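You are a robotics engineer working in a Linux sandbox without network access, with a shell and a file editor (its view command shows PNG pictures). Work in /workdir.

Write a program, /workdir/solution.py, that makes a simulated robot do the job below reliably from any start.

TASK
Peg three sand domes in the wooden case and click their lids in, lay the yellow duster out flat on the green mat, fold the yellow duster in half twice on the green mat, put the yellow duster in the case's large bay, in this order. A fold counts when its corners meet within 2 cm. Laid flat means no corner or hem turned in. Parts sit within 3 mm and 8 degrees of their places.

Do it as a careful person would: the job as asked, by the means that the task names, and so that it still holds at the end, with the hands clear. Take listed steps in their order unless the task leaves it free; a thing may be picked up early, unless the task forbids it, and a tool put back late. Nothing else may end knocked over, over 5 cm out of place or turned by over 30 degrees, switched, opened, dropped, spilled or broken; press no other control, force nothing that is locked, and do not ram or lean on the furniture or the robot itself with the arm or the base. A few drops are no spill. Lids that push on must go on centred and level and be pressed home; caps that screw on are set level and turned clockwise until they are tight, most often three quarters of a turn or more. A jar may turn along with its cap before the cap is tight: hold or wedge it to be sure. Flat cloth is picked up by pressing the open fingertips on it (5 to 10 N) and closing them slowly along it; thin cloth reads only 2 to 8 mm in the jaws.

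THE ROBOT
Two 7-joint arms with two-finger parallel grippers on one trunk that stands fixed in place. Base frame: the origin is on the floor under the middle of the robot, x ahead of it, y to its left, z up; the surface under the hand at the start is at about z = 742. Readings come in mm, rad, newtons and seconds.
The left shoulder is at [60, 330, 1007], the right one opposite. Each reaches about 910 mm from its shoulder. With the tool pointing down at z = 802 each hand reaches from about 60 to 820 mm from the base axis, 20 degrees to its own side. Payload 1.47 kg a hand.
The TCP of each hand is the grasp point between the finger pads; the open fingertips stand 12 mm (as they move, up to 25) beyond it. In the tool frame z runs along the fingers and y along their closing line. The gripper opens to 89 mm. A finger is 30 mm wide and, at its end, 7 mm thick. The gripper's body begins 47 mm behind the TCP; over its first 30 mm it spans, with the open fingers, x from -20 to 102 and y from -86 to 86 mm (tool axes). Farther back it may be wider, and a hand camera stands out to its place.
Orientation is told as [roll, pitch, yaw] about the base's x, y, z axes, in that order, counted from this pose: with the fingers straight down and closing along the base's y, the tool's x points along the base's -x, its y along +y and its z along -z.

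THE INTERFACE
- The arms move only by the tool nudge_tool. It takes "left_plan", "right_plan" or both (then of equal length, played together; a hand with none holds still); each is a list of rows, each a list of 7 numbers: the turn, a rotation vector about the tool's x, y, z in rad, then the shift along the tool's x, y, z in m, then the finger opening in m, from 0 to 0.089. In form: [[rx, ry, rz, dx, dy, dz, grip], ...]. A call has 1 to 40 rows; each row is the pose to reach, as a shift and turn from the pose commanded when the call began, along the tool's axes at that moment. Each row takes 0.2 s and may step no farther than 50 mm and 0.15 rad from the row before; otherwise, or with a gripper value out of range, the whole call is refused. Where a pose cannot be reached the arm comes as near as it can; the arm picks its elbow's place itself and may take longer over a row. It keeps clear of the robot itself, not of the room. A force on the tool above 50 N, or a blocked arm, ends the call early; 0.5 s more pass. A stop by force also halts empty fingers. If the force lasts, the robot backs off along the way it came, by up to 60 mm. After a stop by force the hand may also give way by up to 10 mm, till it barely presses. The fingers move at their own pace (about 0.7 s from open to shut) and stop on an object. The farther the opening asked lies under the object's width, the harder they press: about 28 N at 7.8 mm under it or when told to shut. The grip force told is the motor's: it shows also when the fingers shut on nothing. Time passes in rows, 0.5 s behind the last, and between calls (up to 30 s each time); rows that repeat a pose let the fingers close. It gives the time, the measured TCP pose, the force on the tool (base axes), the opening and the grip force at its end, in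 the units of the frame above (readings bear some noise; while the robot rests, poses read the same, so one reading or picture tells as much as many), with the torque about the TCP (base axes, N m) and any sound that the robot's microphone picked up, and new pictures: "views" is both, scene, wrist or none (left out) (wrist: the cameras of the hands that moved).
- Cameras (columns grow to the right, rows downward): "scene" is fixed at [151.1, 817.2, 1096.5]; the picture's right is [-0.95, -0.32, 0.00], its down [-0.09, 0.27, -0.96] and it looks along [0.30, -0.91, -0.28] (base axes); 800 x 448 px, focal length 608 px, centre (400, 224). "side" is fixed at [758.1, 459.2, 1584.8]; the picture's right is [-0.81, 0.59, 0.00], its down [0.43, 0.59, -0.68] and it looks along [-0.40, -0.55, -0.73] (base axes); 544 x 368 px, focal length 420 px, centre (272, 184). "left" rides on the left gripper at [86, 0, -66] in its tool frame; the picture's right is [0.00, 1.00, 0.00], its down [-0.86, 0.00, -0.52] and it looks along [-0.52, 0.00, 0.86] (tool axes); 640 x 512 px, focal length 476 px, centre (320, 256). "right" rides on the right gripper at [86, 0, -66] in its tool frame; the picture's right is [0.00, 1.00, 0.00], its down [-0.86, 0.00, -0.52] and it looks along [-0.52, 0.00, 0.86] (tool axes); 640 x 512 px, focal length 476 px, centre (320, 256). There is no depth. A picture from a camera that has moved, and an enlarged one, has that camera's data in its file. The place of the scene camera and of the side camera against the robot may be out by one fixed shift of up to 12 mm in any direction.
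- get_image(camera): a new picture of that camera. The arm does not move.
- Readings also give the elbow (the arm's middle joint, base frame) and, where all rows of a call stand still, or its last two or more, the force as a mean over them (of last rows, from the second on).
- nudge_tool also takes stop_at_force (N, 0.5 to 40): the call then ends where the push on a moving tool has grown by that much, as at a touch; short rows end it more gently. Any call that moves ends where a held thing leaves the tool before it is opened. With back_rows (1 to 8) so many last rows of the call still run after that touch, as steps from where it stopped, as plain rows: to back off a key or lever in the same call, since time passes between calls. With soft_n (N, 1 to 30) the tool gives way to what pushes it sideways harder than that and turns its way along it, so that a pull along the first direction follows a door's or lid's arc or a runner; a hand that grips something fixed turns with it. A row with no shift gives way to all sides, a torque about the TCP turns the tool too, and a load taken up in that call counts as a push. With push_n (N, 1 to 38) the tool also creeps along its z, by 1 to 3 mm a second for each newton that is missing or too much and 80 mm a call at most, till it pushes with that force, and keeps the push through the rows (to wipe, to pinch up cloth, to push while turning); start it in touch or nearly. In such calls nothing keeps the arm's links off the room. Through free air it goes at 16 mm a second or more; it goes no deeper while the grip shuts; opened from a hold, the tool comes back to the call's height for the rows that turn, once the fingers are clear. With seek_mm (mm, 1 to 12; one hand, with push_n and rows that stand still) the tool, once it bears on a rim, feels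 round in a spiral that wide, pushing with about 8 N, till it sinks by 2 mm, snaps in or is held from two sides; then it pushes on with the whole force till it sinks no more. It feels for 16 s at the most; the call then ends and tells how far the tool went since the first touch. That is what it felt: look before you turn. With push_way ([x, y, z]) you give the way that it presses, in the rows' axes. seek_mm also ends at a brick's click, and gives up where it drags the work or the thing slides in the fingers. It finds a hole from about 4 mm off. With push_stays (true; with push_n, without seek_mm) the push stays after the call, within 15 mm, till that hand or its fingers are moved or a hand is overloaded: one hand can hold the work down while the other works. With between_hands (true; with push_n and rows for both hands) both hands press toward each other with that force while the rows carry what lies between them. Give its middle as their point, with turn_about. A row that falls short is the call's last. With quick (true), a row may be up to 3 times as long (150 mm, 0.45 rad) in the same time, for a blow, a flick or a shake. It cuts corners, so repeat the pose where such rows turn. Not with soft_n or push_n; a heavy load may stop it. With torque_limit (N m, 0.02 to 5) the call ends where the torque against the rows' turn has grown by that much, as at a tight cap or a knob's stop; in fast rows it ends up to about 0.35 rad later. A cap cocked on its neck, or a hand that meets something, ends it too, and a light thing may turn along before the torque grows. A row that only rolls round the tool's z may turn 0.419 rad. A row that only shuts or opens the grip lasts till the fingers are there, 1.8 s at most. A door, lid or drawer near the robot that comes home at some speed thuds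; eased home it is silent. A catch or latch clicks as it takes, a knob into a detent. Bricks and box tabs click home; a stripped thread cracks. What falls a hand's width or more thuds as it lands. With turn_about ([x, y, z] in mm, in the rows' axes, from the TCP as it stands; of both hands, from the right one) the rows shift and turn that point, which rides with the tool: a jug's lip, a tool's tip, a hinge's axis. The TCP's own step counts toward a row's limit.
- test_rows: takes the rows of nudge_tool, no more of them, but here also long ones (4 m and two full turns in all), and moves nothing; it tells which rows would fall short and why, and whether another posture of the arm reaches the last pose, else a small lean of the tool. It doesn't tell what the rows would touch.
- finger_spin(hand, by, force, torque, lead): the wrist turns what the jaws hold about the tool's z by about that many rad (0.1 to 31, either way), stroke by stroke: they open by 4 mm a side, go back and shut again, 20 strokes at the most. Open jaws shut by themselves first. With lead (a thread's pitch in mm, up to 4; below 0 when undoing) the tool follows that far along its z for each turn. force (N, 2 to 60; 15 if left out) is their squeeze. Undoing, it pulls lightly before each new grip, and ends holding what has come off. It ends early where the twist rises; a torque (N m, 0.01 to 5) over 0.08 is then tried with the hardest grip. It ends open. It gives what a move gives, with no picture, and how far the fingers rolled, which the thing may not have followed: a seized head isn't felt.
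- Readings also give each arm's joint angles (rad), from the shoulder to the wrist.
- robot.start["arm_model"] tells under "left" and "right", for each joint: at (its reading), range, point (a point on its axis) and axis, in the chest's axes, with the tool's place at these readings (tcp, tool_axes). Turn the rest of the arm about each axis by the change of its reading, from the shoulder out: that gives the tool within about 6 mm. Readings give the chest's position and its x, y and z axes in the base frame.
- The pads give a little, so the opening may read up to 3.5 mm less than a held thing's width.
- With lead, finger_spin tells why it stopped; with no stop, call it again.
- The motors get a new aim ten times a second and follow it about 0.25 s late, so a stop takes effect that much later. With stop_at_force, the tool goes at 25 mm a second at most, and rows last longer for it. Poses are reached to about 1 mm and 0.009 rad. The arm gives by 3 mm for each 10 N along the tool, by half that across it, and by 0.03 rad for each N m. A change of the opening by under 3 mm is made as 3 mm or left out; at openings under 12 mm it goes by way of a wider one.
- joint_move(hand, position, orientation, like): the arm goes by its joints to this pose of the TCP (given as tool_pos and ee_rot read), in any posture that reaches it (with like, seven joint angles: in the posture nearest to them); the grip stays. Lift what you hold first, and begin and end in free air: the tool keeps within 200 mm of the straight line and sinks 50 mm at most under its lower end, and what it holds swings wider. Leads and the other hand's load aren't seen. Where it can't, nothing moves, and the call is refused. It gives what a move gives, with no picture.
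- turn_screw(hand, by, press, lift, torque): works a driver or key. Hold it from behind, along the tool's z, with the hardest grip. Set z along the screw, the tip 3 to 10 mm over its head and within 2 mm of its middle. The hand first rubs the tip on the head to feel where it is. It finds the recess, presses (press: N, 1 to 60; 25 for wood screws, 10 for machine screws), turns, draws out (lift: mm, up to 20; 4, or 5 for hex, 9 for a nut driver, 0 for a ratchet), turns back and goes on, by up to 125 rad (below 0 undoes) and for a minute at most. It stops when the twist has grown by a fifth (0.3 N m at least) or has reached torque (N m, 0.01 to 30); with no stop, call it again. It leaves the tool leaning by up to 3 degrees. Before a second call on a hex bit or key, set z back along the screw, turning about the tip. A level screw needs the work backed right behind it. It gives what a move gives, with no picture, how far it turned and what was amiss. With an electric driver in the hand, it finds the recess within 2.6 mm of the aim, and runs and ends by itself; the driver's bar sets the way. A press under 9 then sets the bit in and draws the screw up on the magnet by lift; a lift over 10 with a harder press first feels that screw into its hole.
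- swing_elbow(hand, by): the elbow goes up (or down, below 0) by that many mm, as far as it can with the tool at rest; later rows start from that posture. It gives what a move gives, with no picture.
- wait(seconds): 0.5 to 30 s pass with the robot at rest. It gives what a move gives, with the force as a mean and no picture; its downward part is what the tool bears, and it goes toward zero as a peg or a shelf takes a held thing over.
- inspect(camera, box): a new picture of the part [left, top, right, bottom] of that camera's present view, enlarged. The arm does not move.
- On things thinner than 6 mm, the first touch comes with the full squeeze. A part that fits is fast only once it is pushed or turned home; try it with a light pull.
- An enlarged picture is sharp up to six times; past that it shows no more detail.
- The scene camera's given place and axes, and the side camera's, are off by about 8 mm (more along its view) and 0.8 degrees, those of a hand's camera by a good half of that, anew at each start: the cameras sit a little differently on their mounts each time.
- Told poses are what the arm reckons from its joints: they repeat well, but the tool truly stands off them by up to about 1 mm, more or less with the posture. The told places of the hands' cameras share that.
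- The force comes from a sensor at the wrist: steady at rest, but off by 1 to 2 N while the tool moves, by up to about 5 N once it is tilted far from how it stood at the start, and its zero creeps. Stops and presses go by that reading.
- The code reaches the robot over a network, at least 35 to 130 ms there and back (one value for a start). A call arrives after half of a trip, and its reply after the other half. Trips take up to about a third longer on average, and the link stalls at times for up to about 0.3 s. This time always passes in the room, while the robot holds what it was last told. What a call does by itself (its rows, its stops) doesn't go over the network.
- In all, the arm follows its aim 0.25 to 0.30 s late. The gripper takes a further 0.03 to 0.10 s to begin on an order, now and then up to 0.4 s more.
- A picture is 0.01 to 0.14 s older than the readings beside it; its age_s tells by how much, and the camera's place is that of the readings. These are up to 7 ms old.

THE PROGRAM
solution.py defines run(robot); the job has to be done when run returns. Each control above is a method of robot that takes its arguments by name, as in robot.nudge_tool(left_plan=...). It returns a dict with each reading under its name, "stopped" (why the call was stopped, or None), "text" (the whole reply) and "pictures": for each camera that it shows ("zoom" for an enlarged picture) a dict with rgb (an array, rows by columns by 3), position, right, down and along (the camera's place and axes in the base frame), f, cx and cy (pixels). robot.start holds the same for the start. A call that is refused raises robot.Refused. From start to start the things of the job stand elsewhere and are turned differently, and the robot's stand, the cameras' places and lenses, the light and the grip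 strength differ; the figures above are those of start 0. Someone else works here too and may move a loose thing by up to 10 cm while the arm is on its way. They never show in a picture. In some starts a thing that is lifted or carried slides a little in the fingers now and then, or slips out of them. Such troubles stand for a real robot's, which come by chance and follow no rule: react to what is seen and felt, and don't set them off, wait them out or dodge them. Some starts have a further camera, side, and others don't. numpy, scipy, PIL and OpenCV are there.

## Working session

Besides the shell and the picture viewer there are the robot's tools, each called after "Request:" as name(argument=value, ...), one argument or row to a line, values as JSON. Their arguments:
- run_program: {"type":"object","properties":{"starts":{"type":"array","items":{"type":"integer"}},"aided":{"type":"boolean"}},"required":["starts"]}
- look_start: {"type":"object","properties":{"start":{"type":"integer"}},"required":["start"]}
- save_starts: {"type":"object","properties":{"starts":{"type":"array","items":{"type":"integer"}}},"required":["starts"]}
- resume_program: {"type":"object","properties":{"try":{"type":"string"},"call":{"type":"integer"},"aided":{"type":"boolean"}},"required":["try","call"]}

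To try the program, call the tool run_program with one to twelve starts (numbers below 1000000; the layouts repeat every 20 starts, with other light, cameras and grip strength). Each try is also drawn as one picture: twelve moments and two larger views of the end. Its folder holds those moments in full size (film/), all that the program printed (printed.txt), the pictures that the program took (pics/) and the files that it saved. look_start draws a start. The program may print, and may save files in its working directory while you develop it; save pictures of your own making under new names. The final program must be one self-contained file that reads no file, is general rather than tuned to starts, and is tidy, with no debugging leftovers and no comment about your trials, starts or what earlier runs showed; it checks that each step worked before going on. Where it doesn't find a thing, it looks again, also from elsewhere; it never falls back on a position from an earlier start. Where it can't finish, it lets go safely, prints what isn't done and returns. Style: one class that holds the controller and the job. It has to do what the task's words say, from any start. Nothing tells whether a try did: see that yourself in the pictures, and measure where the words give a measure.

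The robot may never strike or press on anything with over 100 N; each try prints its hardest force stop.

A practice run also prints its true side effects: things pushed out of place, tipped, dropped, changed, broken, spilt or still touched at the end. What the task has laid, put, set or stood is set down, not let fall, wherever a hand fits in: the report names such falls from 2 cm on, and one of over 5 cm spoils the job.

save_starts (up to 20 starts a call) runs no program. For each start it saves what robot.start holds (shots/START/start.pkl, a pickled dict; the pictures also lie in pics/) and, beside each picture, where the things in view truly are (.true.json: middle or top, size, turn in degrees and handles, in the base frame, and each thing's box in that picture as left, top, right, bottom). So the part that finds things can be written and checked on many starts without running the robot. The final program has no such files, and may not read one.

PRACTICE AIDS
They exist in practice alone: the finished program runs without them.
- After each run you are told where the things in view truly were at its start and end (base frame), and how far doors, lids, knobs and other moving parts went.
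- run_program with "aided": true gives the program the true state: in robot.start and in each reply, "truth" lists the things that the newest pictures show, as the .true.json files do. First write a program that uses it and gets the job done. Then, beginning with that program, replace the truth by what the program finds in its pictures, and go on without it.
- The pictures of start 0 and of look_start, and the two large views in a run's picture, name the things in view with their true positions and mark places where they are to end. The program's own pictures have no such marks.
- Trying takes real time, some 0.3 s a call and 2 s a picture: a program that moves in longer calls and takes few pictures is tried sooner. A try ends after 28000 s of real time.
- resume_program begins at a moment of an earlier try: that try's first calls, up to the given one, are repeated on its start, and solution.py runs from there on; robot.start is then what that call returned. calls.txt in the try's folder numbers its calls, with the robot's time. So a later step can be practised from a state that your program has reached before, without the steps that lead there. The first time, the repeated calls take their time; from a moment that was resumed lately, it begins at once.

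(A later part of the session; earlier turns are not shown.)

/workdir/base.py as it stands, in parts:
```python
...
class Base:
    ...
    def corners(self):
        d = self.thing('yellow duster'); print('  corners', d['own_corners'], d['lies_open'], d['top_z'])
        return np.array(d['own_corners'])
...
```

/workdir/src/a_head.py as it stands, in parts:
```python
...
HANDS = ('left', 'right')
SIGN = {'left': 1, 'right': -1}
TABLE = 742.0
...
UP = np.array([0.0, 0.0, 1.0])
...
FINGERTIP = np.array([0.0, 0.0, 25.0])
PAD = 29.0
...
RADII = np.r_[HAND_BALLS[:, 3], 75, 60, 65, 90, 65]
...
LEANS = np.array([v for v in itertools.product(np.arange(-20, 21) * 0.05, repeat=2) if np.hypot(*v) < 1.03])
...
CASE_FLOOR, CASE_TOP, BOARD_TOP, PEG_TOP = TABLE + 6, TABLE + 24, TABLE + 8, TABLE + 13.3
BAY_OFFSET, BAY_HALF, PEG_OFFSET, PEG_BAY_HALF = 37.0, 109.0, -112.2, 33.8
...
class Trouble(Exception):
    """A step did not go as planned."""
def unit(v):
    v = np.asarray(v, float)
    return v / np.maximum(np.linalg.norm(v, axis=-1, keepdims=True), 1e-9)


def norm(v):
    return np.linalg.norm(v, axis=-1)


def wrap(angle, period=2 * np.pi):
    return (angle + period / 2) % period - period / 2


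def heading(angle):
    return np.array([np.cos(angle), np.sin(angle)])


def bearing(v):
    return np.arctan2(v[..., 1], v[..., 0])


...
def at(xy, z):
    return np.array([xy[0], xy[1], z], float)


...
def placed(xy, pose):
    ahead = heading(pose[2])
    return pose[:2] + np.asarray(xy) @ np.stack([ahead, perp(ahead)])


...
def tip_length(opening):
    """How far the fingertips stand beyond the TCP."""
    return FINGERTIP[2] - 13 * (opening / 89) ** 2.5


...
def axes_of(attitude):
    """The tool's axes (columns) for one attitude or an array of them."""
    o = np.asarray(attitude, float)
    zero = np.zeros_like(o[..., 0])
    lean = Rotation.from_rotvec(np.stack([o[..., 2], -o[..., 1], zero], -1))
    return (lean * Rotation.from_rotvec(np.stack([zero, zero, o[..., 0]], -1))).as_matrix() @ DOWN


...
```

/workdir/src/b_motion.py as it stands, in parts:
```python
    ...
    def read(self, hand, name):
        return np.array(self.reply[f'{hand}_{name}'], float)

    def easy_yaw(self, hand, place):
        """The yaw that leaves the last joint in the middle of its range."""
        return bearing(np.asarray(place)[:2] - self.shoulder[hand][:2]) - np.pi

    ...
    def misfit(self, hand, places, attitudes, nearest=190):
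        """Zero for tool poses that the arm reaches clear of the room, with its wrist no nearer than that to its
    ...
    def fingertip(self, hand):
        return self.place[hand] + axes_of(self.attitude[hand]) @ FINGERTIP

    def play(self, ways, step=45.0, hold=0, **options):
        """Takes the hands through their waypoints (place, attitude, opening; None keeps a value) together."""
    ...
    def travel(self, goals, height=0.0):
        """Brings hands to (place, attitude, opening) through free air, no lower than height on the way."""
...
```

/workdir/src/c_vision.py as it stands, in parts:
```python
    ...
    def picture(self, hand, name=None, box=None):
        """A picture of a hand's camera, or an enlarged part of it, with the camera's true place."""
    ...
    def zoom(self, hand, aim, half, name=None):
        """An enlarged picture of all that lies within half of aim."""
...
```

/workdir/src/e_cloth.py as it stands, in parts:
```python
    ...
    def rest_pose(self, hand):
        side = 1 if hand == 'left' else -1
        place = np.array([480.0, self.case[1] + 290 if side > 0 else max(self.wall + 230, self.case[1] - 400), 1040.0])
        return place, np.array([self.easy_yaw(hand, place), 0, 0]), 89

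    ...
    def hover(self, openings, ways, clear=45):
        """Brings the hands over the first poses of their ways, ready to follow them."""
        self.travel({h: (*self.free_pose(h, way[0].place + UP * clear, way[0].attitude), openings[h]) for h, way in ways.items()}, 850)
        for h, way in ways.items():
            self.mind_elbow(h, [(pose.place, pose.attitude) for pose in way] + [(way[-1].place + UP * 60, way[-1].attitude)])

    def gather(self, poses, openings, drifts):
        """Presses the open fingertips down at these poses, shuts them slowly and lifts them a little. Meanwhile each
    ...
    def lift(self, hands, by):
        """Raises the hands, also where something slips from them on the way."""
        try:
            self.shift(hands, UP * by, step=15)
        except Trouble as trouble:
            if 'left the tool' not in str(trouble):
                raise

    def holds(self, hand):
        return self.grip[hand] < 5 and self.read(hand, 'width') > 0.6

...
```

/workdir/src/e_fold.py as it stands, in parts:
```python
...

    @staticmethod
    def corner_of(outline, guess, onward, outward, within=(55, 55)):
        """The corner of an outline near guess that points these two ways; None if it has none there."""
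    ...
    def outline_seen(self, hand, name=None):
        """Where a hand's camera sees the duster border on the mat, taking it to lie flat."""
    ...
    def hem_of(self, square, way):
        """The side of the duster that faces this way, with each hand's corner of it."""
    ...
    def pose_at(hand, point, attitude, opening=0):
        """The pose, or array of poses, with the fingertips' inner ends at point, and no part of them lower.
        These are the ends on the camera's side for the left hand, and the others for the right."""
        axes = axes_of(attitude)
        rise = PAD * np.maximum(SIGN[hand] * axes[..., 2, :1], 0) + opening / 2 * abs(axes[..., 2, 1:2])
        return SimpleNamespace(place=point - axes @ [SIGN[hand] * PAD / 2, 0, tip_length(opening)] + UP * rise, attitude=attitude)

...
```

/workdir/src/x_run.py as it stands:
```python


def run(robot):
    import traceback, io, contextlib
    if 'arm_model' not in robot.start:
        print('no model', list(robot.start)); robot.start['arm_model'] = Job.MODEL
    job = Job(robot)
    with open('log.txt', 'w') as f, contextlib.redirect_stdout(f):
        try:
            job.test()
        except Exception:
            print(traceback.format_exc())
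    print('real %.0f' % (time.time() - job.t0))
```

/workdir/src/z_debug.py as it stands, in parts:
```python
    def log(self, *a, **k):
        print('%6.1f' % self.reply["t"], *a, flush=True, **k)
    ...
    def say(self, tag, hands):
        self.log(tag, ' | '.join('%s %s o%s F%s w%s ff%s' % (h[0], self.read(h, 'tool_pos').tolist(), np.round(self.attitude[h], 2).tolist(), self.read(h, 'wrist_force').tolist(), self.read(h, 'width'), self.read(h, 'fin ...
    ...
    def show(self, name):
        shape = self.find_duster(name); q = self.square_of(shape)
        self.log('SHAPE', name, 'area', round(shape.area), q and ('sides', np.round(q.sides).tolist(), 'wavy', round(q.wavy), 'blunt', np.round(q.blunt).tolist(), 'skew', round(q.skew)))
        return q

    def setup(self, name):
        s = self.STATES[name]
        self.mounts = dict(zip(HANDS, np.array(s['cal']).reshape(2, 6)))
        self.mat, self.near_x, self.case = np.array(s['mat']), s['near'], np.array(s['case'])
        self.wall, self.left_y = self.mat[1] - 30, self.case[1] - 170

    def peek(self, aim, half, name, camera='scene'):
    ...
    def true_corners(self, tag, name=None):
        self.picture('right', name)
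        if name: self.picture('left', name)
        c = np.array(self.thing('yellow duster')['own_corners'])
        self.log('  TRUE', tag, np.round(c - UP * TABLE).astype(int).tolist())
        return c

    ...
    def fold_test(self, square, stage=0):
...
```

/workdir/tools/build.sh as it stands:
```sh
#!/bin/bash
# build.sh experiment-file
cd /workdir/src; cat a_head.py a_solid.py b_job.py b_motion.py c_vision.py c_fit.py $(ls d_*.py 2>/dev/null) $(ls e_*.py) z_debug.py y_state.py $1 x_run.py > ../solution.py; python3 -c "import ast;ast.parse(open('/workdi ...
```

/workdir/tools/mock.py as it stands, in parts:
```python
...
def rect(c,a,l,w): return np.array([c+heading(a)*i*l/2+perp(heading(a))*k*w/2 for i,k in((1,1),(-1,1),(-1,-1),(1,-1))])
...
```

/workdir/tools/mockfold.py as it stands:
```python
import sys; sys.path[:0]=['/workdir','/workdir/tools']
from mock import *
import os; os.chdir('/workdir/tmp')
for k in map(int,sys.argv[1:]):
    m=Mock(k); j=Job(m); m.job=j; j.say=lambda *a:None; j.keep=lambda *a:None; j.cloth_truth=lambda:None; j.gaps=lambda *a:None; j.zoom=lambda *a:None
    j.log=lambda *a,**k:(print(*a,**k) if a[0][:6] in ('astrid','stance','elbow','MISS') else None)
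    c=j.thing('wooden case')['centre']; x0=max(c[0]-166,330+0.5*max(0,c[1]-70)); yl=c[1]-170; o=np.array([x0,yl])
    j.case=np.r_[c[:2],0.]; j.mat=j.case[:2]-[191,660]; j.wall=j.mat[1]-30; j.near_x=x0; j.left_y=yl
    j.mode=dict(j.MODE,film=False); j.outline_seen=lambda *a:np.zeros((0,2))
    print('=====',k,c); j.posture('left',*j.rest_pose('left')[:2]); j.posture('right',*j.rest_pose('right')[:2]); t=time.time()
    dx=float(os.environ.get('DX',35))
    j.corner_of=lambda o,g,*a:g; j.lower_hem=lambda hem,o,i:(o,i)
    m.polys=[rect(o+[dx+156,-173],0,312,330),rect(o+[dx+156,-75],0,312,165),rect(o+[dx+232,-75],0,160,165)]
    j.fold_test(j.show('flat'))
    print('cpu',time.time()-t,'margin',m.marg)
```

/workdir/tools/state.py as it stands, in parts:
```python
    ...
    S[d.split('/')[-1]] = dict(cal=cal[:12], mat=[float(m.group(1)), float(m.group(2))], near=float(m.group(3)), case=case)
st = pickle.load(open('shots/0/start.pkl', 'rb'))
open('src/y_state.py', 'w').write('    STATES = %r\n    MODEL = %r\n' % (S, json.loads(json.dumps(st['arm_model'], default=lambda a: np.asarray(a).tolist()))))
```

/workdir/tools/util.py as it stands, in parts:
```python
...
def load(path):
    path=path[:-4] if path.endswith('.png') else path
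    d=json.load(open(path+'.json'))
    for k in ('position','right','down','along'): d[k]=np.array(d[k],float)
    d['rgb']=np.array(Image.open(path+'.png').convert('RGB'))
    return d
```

```bash
cd /workdir; cp src/e_fold.py tmp/e_fold_037.py; python3 - <<'E'
import pickle
s=pickle.load(open('shots/0/start.pkl','rb')); print(s['arm_model']['left']['range'])
p='src/e_fold.py'; s=open(p).read()
a=s.index('    @staticmethod\n    def pose_at(')
s=s[:a]+'''    def pose_at(self, hand, point, attitude, opening=0):
        """The pose, or array of poses, with the fingertips' inner ends at point, and no part of them lower."""
        axes, end = axes_of(attitude), self.end[hand]
        rise = PAD * np.maximum(end * axes[..., 2, :1], 0) + (opening / 2 + 7) * abs(axes[..., 2, 1:2])
        return SimpleNamespace(place=point - axes @ [end * PAD / 2, 0, tip_length(opening)] + UP * rise, attitude=attitude)

    def facing(self, hand, place, way, bias=0.0):
        """The yaw that turns the fingertips' inner ends this way, or the nearest that the wrist allows."""
        easy = self.easy_yaw(hand, place)
        return easy + np.clip(bias + wrap(bearing(-self.end[hand] * way) - easy - bias), -2.75, 2.75)

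    def astride(self, hand, corner, into, depth, opening, bias):
        """The most upright pose with a fingertip on either side of a corner, their inner ends lowest."""
        yaw = self.facing(hand, corner, into, bias)
        attitudes = np.c_[np.full(13, yaw), np.outer(np.linspace(0.08, 0.68, 13), self.end[hand] * heading(yaw))]
        places = self.pose_at(hand, at(corner + into * depth, TABLE), attitudes, opening).place
        lack = self.misfit(hand, places, attitudes)
        k = np.argmin(lack + np.arange(13))
        self.log('astride', hand, np.round(attitudes[k], 2), round(lack[k]))  #dbg
        if lack[k] > 12:
            raise Trouble('a corner is out of reach')
        return SimpleNamespace(place=places[k], attitude=attitudes[k])

    def leanings(self, hand, points, yaw, lean=0.0):
        """The attitudes nearest to a lean in which a hand passes through points, with their costs."""
        attitudes = np.c_[np.full(len(LEANS[::2]), yaw), LEANS[::2]]
        poses = self.pose_at(hand, np.tile(points, (len(attitudes), 1)), np.repeat(attitudes, len(points), 0))
        lack = self.misfit(hand, poses.place, poses.attitude).reshape(len(attitudes), -1).max(1)
        cost = ((attitudes[:, 1:] - lean) ** 2).sum(1) + lack / 15
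        best = np.argsort(cost)[:150]
        balls = self.arm(hand, poses.place, poses.attitude).balls.reshape(len(attitudes), len(points), -1, 3)
        return attitudes[best], cost[best], balls[best]

    def stance(self, corners, inward, way, inset, turn, lean):
        """How both hands follow a way, given as (how far inward, how high) from two corners and inset between them,
        turned outward by so much and leaning apart as nearly so much as they can, clear of each other and the room."""
        across = unit(corners['left'] - corners['right'])
        points = {h: np.array([at(corners[h] - SIGN[h] * across * inset + inward * u, z) for u, z in way]) for h in HANDS}
        yaws = {h: self.facing(h, points[h][-1], heading(bearing(inward) + SIGN[h] * (turn - np.pi / 4)), SIGN[h] * (turn - np.pi / 2)) for h in HANDS}
        (left, left_cost, a), (right, right_cost, b) = (self.leanings(h, points[h], yaws[h], -SIGN[h] * across * lean) for h in HANDS)
        gap = (norm(a[:, None, -1, :, None] - b[None, :, -1, None]) - RADII[:, None] - RADII).min((2, 3))
        cost = left_cost[:, None] + right_cost + np.maximum(18 - gap, 0) / 20
        i, k = np.unravel_index(cost.argmin(), cost.shape)
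        self.log('stance cost %.2f gap %.0f' % (cost[i, k], gap[i, k]), np.round([left[i], right[k]], 2).tolist())  #dbg
        return {h: [self.pose_at(h, point, attitude) for point in points[h]] for h, attitude in zip(HANDS, (left[i], right[k]))}

    def carry(self, ways, **options):
        self.play({h: [(pose.place, pose.attitude, None) for pose in way] for h, way in ways.items()}, **options)
        if not all(self.holds(h) for h in ways):
            raise Trouble('the duster slipped')

    def take_corner(self, hand, corner, inward, outward, grips, onward, bias=0.0):
        """Squeezes all layers of a corner up between the fingers, standing so that the hand can go onward."""
        into = unit(inward - outward)
        for depth, opening in grips:
            pose = self.astride(hand, corner, into, depth, opening, bias)
            self.hover({hand: opening}, {hand: [pose] + onward}, 35)
            seen = self.corner_of(self.outline_seen(hand, 'astride'), corner, -inward, outward, (40, 40))
            self.log('corner', hand, depth, opening, np.round(corner), None if seen is None else np.round(seen))  #dbg
            if seen is not None:
                pose.place, corner = pose.place + at(seen - corner, 0), seen
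            self.gather({hand: pose}, {hand: opening}, {hand: at(into, 0) * self.mode['drift']})
            if self.mode['film']: self.true_corners('pinched'); self.zoom(hand, self.fingertip(hand), 50, 'pinched')  #dbg
            if self.holds(hand):
                return
        raise Trouble('a corner was missed')

    def lean_away(self, hand, away, by):
        """Leans a hand about its fingertips so that its wrist moves this way."""
        attitude = np.r_[self.attitude[hand][0], -away * by]
        self.play({hand: [(self.fingertip(hand) - axes_of(attitude) @ FINGERTIP, attitude, None)]})

    def set_free(self, strokes, opening):
        """Opens the hands where they are, moves each by its stroke, and lifts them."""
        hands = list(strokes)
        self.say('end', hands)  #dbg
        if self.mode['film']: self.true_corners('end'); [self.zoom(h, self.fingertip(h), 60, 'end') for h in hands]  #dbg
        self.play({h: [(self.place[h] + UP * opening / 2 * abs(axes_of(self.attitude[h])[2, 1]), None, opening)] for h in hands}, hold=3)
        if self.mode['film']: self.true_corners('open'); [self.zoom(h, self.fingertip(h), 60, 'open') for h in hands]  #dbg
        self.play({h: [(self.place[h] + strokes[h], None, None)] for h in hands}, step=12)
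        if self.mode['film']: self.true_corners('stroked'); [self.zoom(h, self.fingertip(h) - strokes[h] / 2, 60, 'stroked') for h in hands]  #dbg
        self.lift(hands, 45)
        self.travel({'left': self.rest_pose('left')})

    def fold(self, square, way, limit, grips):
        """Lifts the hem that faces this way over onto the opposite one, aiming at the corners that the hands see there."""
        hem, held = self.hem_of(square, way), self.mode['short']
        half, arm = hem.length / 2, hem.length / 2 - held
        goal, self.end = self.hem_of(square, -way).corners, {'left': -1, 'right': 1}
        turn, lean, inset = self.mode['turn'], self.mode['lean'], self.mode['inset']
        legs = [([(-half - 0.8 * arm, TABLE + 0.45 * arm)], 31, 0.2 * turn, 0.5 * lean),
                ([(-half - 0.35 * arm, TABLE + 0.8 * arm)], 33, 0.45 * turn, 0.8 * lean),
                ([(-half + 0.15 * arm, TABLE + 0.85 * arm)], inset, 0.7 * turn, lean),
                ([(-half + 0.6 * arm, TABLE + 0.62 * arm)], inset, turn, lean),
                ([(-held - 8, TABLE + 42)], inset, turn, lean), ([(-held, TABLE + 16)], inset, turn, lean)]
        stances = [self.stance(goal, hem.inward, *leg) for leg in legs]
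        if self.mode['film']: self.true_corners('before')  #dbg
        self.travel({'right': self.rest_pose('right')}, 860)
        for h in HANDS:
            self.take_corner(h, hem.corners[h], hem.inward, SIGN[h] * hem.across, grips, [pose for stance in stances for pose in stance[h]], -SIGN[h] * np.pi / 2)
            if h == 'left':
                self.lean_away(h, hem.across, 0.2)
        for k, leg in enumerate(legs):
            if k in (4,):
                seen = {h: self.corner_of(self.outline_seen(h, 'corner'), goal[h], hem.inward, SIGN[h] * hem.across, (40, 35)) for h in HANDS}
                self.log('corners', {h: np.round(goal[h]).tolist() for h in HANDS}, {h: None if seen[h] is None else np.round(seen[h]).tolist() for h in HANDS})  #dbg
                goal = {h: goal[h] if seen[h] is None else seen[h] for h in HANDS}
            self.carry(self.stance(goal, hem.inward, *leg), step=25 if k < 4 else 14, hold=int(k > 2))
            self.say('leg', HANDS)  #dbg
            if self.mode['film'] and k in (1, 3): self.true_corners('leg'); self.peek(at(sum(goal.values()) / 2 - hem.inward * 100, TABLE + 50), 160, 'leg')  #dbg
        self.set_free({h: at(SIGN[h] * hem.across * 45 + hem.inward * 12, 0) for h in HANDS}, 26)

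    def stow(self, square):
        """Hangs the folded duster by its four corners and lays it in the bay from the opposite corner on."""
        hem, held, self.end = self.hem_of(square, heading(self.case[2])), 35, {'right': -1}
        goal = placed([BAY_OFFSET + hem.breadth / 2, -hem.length / 2], self.case)
        into, across, length = unit(hem.inward - hem.across), heading(self.case[2] + 0.75 * np.pi), np.hypot(hem.length, hem.breadth)
        hang = length - held

        def way(corner, ridge, stations):
            points = [at(corner + ridge * u, CASE_FLOOR + z) for u, z in stations]
            return [self.pose_at('right', point, self.leanings('right', point[None], self.facing('right', point, ridge))[0][0]) for point in points]

        legs = [way(hem.corners['left'], into, [(held + 25, 75), (held + 80, 160), (held + 120, hang + 55)]),
                way(goal, across, [(length - 55, hang + 60)]), way(goal, across, [(length - 40, hang + 10), (length - 70, hang - 20)]),
                way(goal, across, [(held + 75, hang - 65), (held + 30, 70), (held + 6, 30), (held, 14)])]
        if self.mode['film']: self.true_corners('before')  #dbg
        self.take_corner('right', hem.corners['left'], hem.inward, hem.across, self.mode['grips4'], sum(legs, []))
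        for leg, step in zip(legs, (25, 25, 15, 15)):
            self.carry({'right': leg}, step=step, hold=2)
            if self.mode['film']: self.true_corners('leg'); self.peek(self.fingertip('right') - UP * 60, 150, 'leg')  #dbg
        self.set_free({'right': UP * 3}, 40)
'''
open(p,'w').write(s)
E
cat > src/x_scoop.py <<'E'

    MODE = dict(film=True, tuck=5, rise=3, grips2=[(20, 66), (24, 74), (28, 82)], grips4=[(30, 84), (36, 88)], inset=38, short=22, turn=np.pi, lean=0.9, drift=0.35)

    def test(self):
        self.setup('021_start33')
        self.mode = dict(self.MODE)
        self.picture('left')
        self.fold_test(self.show('flat'), 1)
E
python3 - <<'E'
p='/workdir/tools/mockfold.py'; s=open(p).read()
s=s.replace("m.polys=[rect(o+[dx+156,-173],0,312,330),rect(o+[dx+156,-75],0,312,165),rect(o+[dx+232,-75],0,160,165)]","m.polys=[rect(o+[dx+156,-165],0,312,165),rect(o+[dx+232,-165],0,160,165)]").replace("j.show('flat'))","j.show('flat'),1)")
open(p,'w').write(s)
E
tools/build.sh x_scoop.py; python3 tools/mockfold.py 13 15 | awk '!s[$0]++'
```

```text
[[-3.05433, 3.05433], [-2.02458, 2.05949], [-3.05433, 3.05433], [-0.05236, 3.15905], [-3.05433, 3.05433], [-1.65806, 3.10669], [-3.05433, 3.05433]]
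===== 13 [490.0, 50.0, 754.0]
stance cost 0.00 gap 83 [[-6.44, 0.05, -0.45], [-2.98, -0.05, 0.45]]
stance cost 0.00 gap 70 [[-5.66, 0.0, -0.7], [-3.77, 0.0, 0.7]]
stance cost 0.01 gap 59 [[-4.87, -0.05, -0.85], [-4.56, 0.05, 0.85]]
stance cost 0.01 gap 64 [[-3.93, 0.0, -0.9], [-5.5, 0.0, 0.8]]
stance cost 0.02 gap 65 [[-3.93, 0.1, -0.9], [-5.5, 0.0, 0.8]]
stance cost 0.06 gap 63 [[-3.93, 0.2, -0.8], [-5.5, 0.0, 0.8]]
astride left [-6.94 -0.06  0.05] 0
astride right [-2.36 -0.06 -0.06] 0
   MISFIT right 43 [ 677. -386.  793.] [-5.5  0.   0.8] span [592.] bend [1.29] roll [1.7] wall [43.] {}
   MISFIT right 45 [ 677. -386.  838.] [-5.5  0.   0.8] span [592.] bend [1.36] roll [1.74] wall [45.] {}
astride right [-2.36  0.06  0.06] 0
cpu 3.7228033542633057 margin 257.5230287927569
===== 15 [540.0, 200.0, 754.0]
stance cost 0.04 gap 71 [[-6.44, 0.05, -0.25], [-2.98, -0.05, 0.45]]
stance cost 0.00 gap 69 [[-5.65, 0.0, -0.7], [-3.77, 0.0, 0.7]]
stance cost 0.01 gap 57 [[-4.87, 0.0, -0.9], [-4.56, 0.0, 0.8]]
stance cost 0.02 gap 63 [[-3.93, 0.0, -0.9], [-5.5, 0.1, 0.8]]
stance cost 0.03 gap 62 [[-3.93, 0.05, -0.85], [-5.5, 0.1, 0.8]]
stance cost 0.03 gap 62 [[-3.93, 0.1, -0.9], [-5.5, -0.05, 0.75]]
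astride left [-6.69 -0.07  0.03] 0
   MISFIT left 20 [437. -63. 795.] [-6.69  0.   -0.2 ] span [437.] bend [0.51] roll [3.] wall [0.] {}
elbow right 3 [13. 38.]
   MISFIT left 17 [441. -64. 800.] [-6.66  0.01 -0.21] span [438.] bend [0.51] roll [2.97] wall [0.] {}
   MISFIT right 47 [ 744. -233.  793.] [-5.5  -0.05  0.75] span [627.] bend [1.23] roll [2.] wall [45.] {}
   MISFIT right 49 [ 744. -233.  838.] [-5.5  -0.05  0.75] span [627.] bend [1.3] roll [2.04] wall [48.] {}
astride right [-2.35  0.09  0.09] 0
elbow right -4 [ 7. 33.]
cpu 3.059873104095459 margin 166.12533025260325
```

```bash
cd /workdir; ls; ls src tools runs | head -100; wc -l src/*.py solution.py; cat src/e_fold.py
```

```text
base.py
cloth1.py
exp1.py
exp2.py
exp3.py
exp4.py
exp5.py
pics
runs
shots
solution.py
src
start0
tmp
tools
runs:
002_start17
002_start2
003_start0
004_start0
004_start11
004_start16
004_start6
005_start0
005_start10
005_start14
005_start6
006_start0
006_start1
006_start11
006_start14
006_start16
006_start17
006_start3
006_start6
007_start0
007_start1
007_start10
007_start11
007_start14
007_start16
007_start17
007_start19
007_start3
007_start5
007_start6
007_start7
008_start5
009_start0
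009_start1
009_start10
009_start14
009_start16
009_start17
009_start3
009_start5
009_start7
010_start17
011_start10
012_start10
013_start10
014_start10
015_start10
016_start0
016_start1
016_start11
016_start12
016_start13
016_start16
016_start17
016_start19
016_start2
016_start3
016_start4
016_start9
017_start0
017_start11
017_start13
017_start16
017_start17
017_start19
017_start2
017_start6
017_start9
018_start0
018_start17
018_start9
019_start0
019_start11
019_start13
019_start16
019_start17
019_start19
019_start2
019_start9
020_start20
020_start21
020_start22
020_start23
020_start25
020_start26
020_start30
020_start33
020_start34
020_start35
020_start37
020_start38
021_start20
021_start21
021_start22
021_start23
021_start25
021_start26
021_start30
021_start33
   143 src/a_head.py
    26 src/a_solid.py
     3 src/b_job.py
   280 src/b_motion.py
   116 src/c_fit.py
   133 src/c_vision.py
   192 src/d_0survey.py
   331 src/d_1parts.py
   414 src/e_cloth.py
   171 src/e_fold.py
    22 src/x_cloth.py
    88 src/x_flip.py
    26 src/x_fold.py
    45 src/x_full.py
    52 src/x_grip.py
    18 src/x_parts.py
    47 src/x_pinch.py
    13 src/x_run.py
     8 src/x_scoop.py
    42 src/x_survey.py
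    31 src/x_touch.py
     2 src/y_state.py
    80 src/z_debug.py
  1912 solution.py
  4195 total

    # ------------------------------------------------------------------ the duster: folding and stowing

    @staticmethod
    def corner_of(outline, guess, onward, outward, within=(55, 55)):
        """The corner of an outline near guess that points these two ways; None if it has none there."""
        points = (outline - guess) @ np.stack([onward, outward], 1)
        points = points[(abs(points) < within).all(1)]
        if len(points) < 15:
            return None
        back = points[points.sum(1).argmax()] - points
        edges = [points[(back[:, 1 - k] > 2) & (back[:, 1 - k] < 32) & (back[:, k] < 9), k] for k in (0, 1)]
        return guess + np.percentile(edges[0], 80) * onward + np.percentile(edges[1], 80) * outward if min(map(len, edges)) > 3 else None

    def outline_seen(self, hand, name=None):
        """Where a hand's camera sees the duster border on the mat, taking it to lie flat."""
        pic = self.picture(hand, name)
        mask = self.duster_mask(pic)
        if mask is None:
            return np.zeros((0, 2))
        red, _, _ = self.tints(pic)
        beside_mat = cv2.dilate(((red < 0.15) & (mask == 0)).astype(np.uint8), np.ones((9, 9), np.uint8))
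        pixels = np.concatenate(cv2.findContours(mask, cv2.RETR_EXTERNAL, cv2.CHAIN_APPROX_NONE)[0])[:, 0]
        pixels = pixels[(pixels > 1).all(1) & (pixels < np.array(mask.shape[::-1]) - 2).all(1) & (beside_mat[pixels[:, 1], pixels[:, 0]] > 0)]
        return on_plane(pic, pixels, TABLE + 2)[:, :2]

    def hem_of(self, square, way):
        """The side of the duster that faces this way, with each hand's corner of it."""
        k = int(np.argmax((square.corners + np.roll(square.corners, -1, 0)) @ way))
        ends = np.roll(square.corners, -k, 0)[:2]
        inward = perp(unit(ends[1] - ends[0]))
        hem = SimpleNamespace(inward=inward, across=perp(inward) * np.sign(perp(inward) @ [-1, 1]),
                              length=square.sides[1 - k % 2::2].mean(), corners={})
        for h, end in zip(HANDS, sorted(ends, key=lambda end: -end @ hem.across)):
            corner = self.corner_of(square.line, end, -inward, SIGN[h] * hem.across)
            hem.corners[h] = end if corner is None else corner
        hem.breadth = norm(hem.corners['left'] - hem.corners['right'])
        return hem

    def pose_at(self, hand, point, attitude, opening=0):
        """The pose, or array of poses, with the fingertips' inner ends at point, and no part of them lower."""
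        axes, end = axes_of(attitude), self.end[hand]
        rise = PAD * np.maximum(end * axes[..., 2, :1], 0) + (opening / 2 + 7) * abs(axes[..., 2, 1:2])
        return SimpleNamespace(place=point - axes @ [end * PAD / 2, 0, tip_length(opening)] + UP * rise, attitude=attitude)

    def facing(self, hand, place, way, bias=0.0):
        """The yaw that turns the fingertips' inner ends this way, or the nearest that the wrist allows."""
        easy = self.easy_yaw(hand, place)
        return easy + np.clip(bias + wrap(bearing(-self.end[hand] * way) - easy - bias), -2.75, 2.75)

    def astride(self, hand, corner, into, depth, opening, bias):
        """The most upright pose with a fingertip on either side of a corner, their inner ends lowest."""
        yaw = self.facing(hand, corner, into, bias)
        attitudes = np.c_[np.full(13, yaw), np.outer(np.linspace(0.08, 0.68, 13), self.end[hand] * heading(yaw))]
        places = self.pose_at(hand, at(corner + into * depth, TABLE), attitudes, opening).place
        lack = self.misfit(hand, places, attitudes)
        k = np.argmin(lack + np.arange(13))
        self.log('astride', hand, np.round(attitudes[k], 2), round(lack[k]))  #dbg
        if lack[k] > 12:
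            raise Trouble('a corner is out of reach')
        return SimpleNamespace(place=places[k], attitude=attitudes[k])

    def leanings(self, hand, points, yaw, lean=0.0):
        """The attitudes nearest to a lean in which a hand passes through points, with their costs."""
        attitudes = np.c_[np.full(len(LEANS[::2]), yaw), LEANS[::2]]
        poses = self.pose_at(hand, np.tile(points, (len(attitudes), 1)), np.repeat(attitudes, len(points), 0))
        lack = self.misfit(hand, poses.place, poses.attitude).reshape(len(attitudes), -1).max(1)
        cost = ((attitudes[:, 1:] - lean) ** 2).sum(1) + lack / 15
        best = np.argsort(cost)[:150]
        balls = self.arm(hand, poses.place, poses.attitude).balls.reshape(len(attitudes), len(points), -1, 3)
        return attitudes[best], cost[best], balls[best]

    def stance(self, corners, inward, way, inset, turn, lean):
        """How both hands follow a way, given as (how far inward, how high) from two corners and inset between them,
        turned outward by so much and leaning apart as nearly so much as they can, clear of each other and the room."""
        across = unit(corners['left'] - corners['right'])
        points = {h: np.array([at(corners[h] - SIGN[h] * across * inset + inward * u, z) for u, z in way]) for h in HANDS}
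        yaws = {h: self.facing(h, points[h][-1], heading(bearing(inward) + SIGN[h] * (turn - np.pi / 4)), SIGN[h] * (turn - np.pi / 2)) for h in HANDS}
        (left, left_cost, a), (right, right_cost, b) = (self.leanings(h, points[h], yaws[h], -SIGN[h] * across * lean) for h in HANDS)
        gap = (norm(a[:, None, -1, :, None] - b[None, :, -1, None]) - RADII[:, None] - RADII).min((2, 3))
        cost = left_cost[:, None] + right_cost + np.maximum(18 - gap, 0) / 20
        i, k = np.unravel_index(cost.argmin(), cost.shape)
        self.log('stance cost %.2f gap %.0f' % (cost[i, k], gap[i, k]), np.round([left[i], right[k]], 2).tolist())  #dbg
        return {h: [self.pose_at(h, point, attitude) for point in points[h]] for h, attitude in zip(HANDS, (left[i], right[k]))}

    def carry(self, ways, **options):
        self.play({h: [(pose.place, pose.attitude, None) for pose in way] for h, way in ways.items()}, **options)
        if not all(self.holds(h) for h in ways):
            raise Trouble('the duster slipped')

    def take_corner(self, hand, corner, inward, outward, grips, onward, bias=0.0):
        """Squeezes all layers of a corner up between the fingers, standing so that the hand can go onward."""
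        into = unit(inward - outward)
        for depth, opening in grips:
            pose = self.astride(hand, corner, into, depth, opening, bias)
            self.hover({hand: opening}, {hand: [pose] + onward}, 35)
            seen = self.corner_of(self.outline_seen(hand, 'astride'), corner, -inward, outward, (40, 40))
            self.log('corner', hand, depth, opening, np.round(corner), None if seen is None else np.round(seen))  #dbg
            if seen is not None:
                pose.place, corner = pose.place + at(seen - corner, 0), seen
            self.gather({hand: pose}, {hand: opening}, {hand: at(into, 0) * self.mode['drift']})
            if self.mode['film']: self.true_corners('pinched'); self.zoom(hand, self.fingertip(hand), 50, 'pinched')  #dbg
            if self.holds(hand):
                return
        raise Trouble('a corner was missed')

    def lean_away(self, hand, away, by):
        """Leans a hand about its fingertips so that its wrist moves this way."""
        attitude = np.r_[self.attitude[hand][0], -away * by]
        self.play({hand: [(self.fingertip(hand) - axes_of(attitude) @ FINGERTIP, attitude, None)]})

    def set_free(self, strokes, opening):
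        """Opens the hands where they are, moves each by its stroke, and lifts them."""
        hands = list(strokes)
        self.say('end', hands)  #dbg
        if self.mode['film']: self.true_corners('end'); [self.zoom(h, self.fingertip(h), 60, 'end') for h in hands]  #dbg
        self.play({h: [(self.place[h] + UP * opening / 2 * abs(axes_of(self.attitude[h])[2, 1]), None, opening)] for h in hands}, hold=3)
        if self.mode['film']: self.true_corners('open'); [self.zoom(h, self.fingertip(h), 60, 'open') for h in hands]  #dbg
        self.play({h: [(self.place[h] + strokes[h], None, None)] for h in hands}, step=12)
        if self.mode['film']: self.true_corners('stroked'); [self.zoom(h, self.fingertip(h) - strokes[h] / 2, 60, 'stroked') for h in hands]  #dbg
        self.lift(hands, 45)
        self.travel({'left': self.rest_pose('left')})

    def fold(self, square, way, limit, grips):
        """Lifts the hem that faces this way over onto the opposite one, aiming at the corners that the hands see there."""
        hem, held = self.hem_of(square, way), self.mode['short']
        half, arm = hem.length / 2, hem.length / 2 - held
        goal, self.end = self.hem_of(square, -way).corners, {'left': -1, 'right': 1}
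        turn, lean, inset = self.mode['turn'], self.mode['lean'], self.mode['inset']
        legs = [([(-half - 0.8 * arm, TABLE + 0.45 * arm)], 31, 0.2 * turn, 0.5 * lean),
                ([(-half - 0.35 * arm, TABLE + 0.8 * arm)], 33, 0.45 * turn, 0.8 * lean),
                ([(-half + 0.15 * arm, TABLE + 0.85 * arm)], inset, 0.7 * turn, lean),
                ([(-half + 0.6 * arm, TABLE + 0.62 * arm)], inset, turn, lean),
                ([(-held - 8, TABLE + 42)], inset, turn, lean), ([(-held, TABLE + 16)], inset, turn, lean)]
        stances = [self.stance(goal, hem.inward, *leg) for leg in legs]
        if self.mode['film']: self.true_corners('before')  #dbg
        self.travel({'right': self.rest_pose('right')}, 860)
        for h in HANDS:
            self.take_corner(h, hem.corners[h], hem.inward, SIGN[h] * hem.across, grips, [pose for stance in stances for pose in stance[h]], -SIGN[h] * np.pi / 2)
            if h == 'left':
                self.lean_away(h, hem.across, 0.2)
        for k, leg in enumerate(legs):
            if k in (4,):
                seen = {h: self.corner_of(self.outline_seen(h, 'corner'), goal[h], hem.inward, SIGN[h] * hem.across, (40, 35)) for h in HANDS}
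                self.log('corners', {h: np.round(goal[h]).tolist() for h in HANDS}, {h: None if seen[h] is None else np.round(seen[h]).tolist() for h in HANDS})  #dbg
                goal = {h: goal[h] if seen[h] is None else seen[h] for h in HANDS}
            self.carry(self.stance(goal, hem.inward, *leg), step=25 if k < 4 else 14, hold=int(k > 2))
            self.say('leg', HANDS)  #dbg
            if self.mode['film'] and k in (1, 3): self.true_corners('leg'); self.peek(at(sum(goal.values()) / 2 - hem.inward * 100, TABLE + 50), 160, 'leg')  #dbg
        self.set_free({h: at(SIGN[h] * hem.across * 45 + hem.inward * 12, 0) for h in HANDS}, 26)

    def stow(self, square):
        """Hangs the folded duster by its four corners and lays it in the bay from the opposite corner on."""
        hem, held, self.end = self.hem_of(square, heading(self.case[2])), 35, {'right': -1}
        goal = placed([BAY_OFFSET + hem.breadth / 2, -hem.length / 2], self.case)
        into, across, length = unit(hem.inward - hem.across), heading(self.case[2] + 0.75 * np.pi), np.hypot(hem.length, hem.breadth)
        hang = length - held

        def way(corner, ridge, stations):
            points = [at(corner + ridge * u, CASE_FLOOR + z) for u, z in stations]
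            return [self.pose_at('right', point, self.leanings('right', point[None], self.facing('right', point, ridge))[0][0]) for point in points]

        legs = [way(hem.corners['left'], into, [(held + 25, 75), (held + 80, 160), (held + 120, hang + 55)]),
                way(goal, across, [(length - 55, hang + 60)]), way(goal, across, [(length - 40, hang + 10), (length - 70, hang - 20)]),
                way(goal, across, [(held + 75, hang - 65), (held + 30, 70), (held + 6, 30), (held, 14)])]
        if self.mode['film']: self.true_corners('before')  #dbg
        self.take_corner('right', hem.corners['left'], hem.inward, hem.across, self.mode['grips4'], sum(legs, []))
        for leg, step in zip(legs, (25, 25, 15, 15)):
            self.carry({'right': leg}, step=step, hold=2)
            if self.mode['film']: self.true_corners('leg'); self.peek(self.fingertip('right') - UP * 60, 150, 'leg')  #dbg
        self.set_free({'right': UP * 3}, 40)
```

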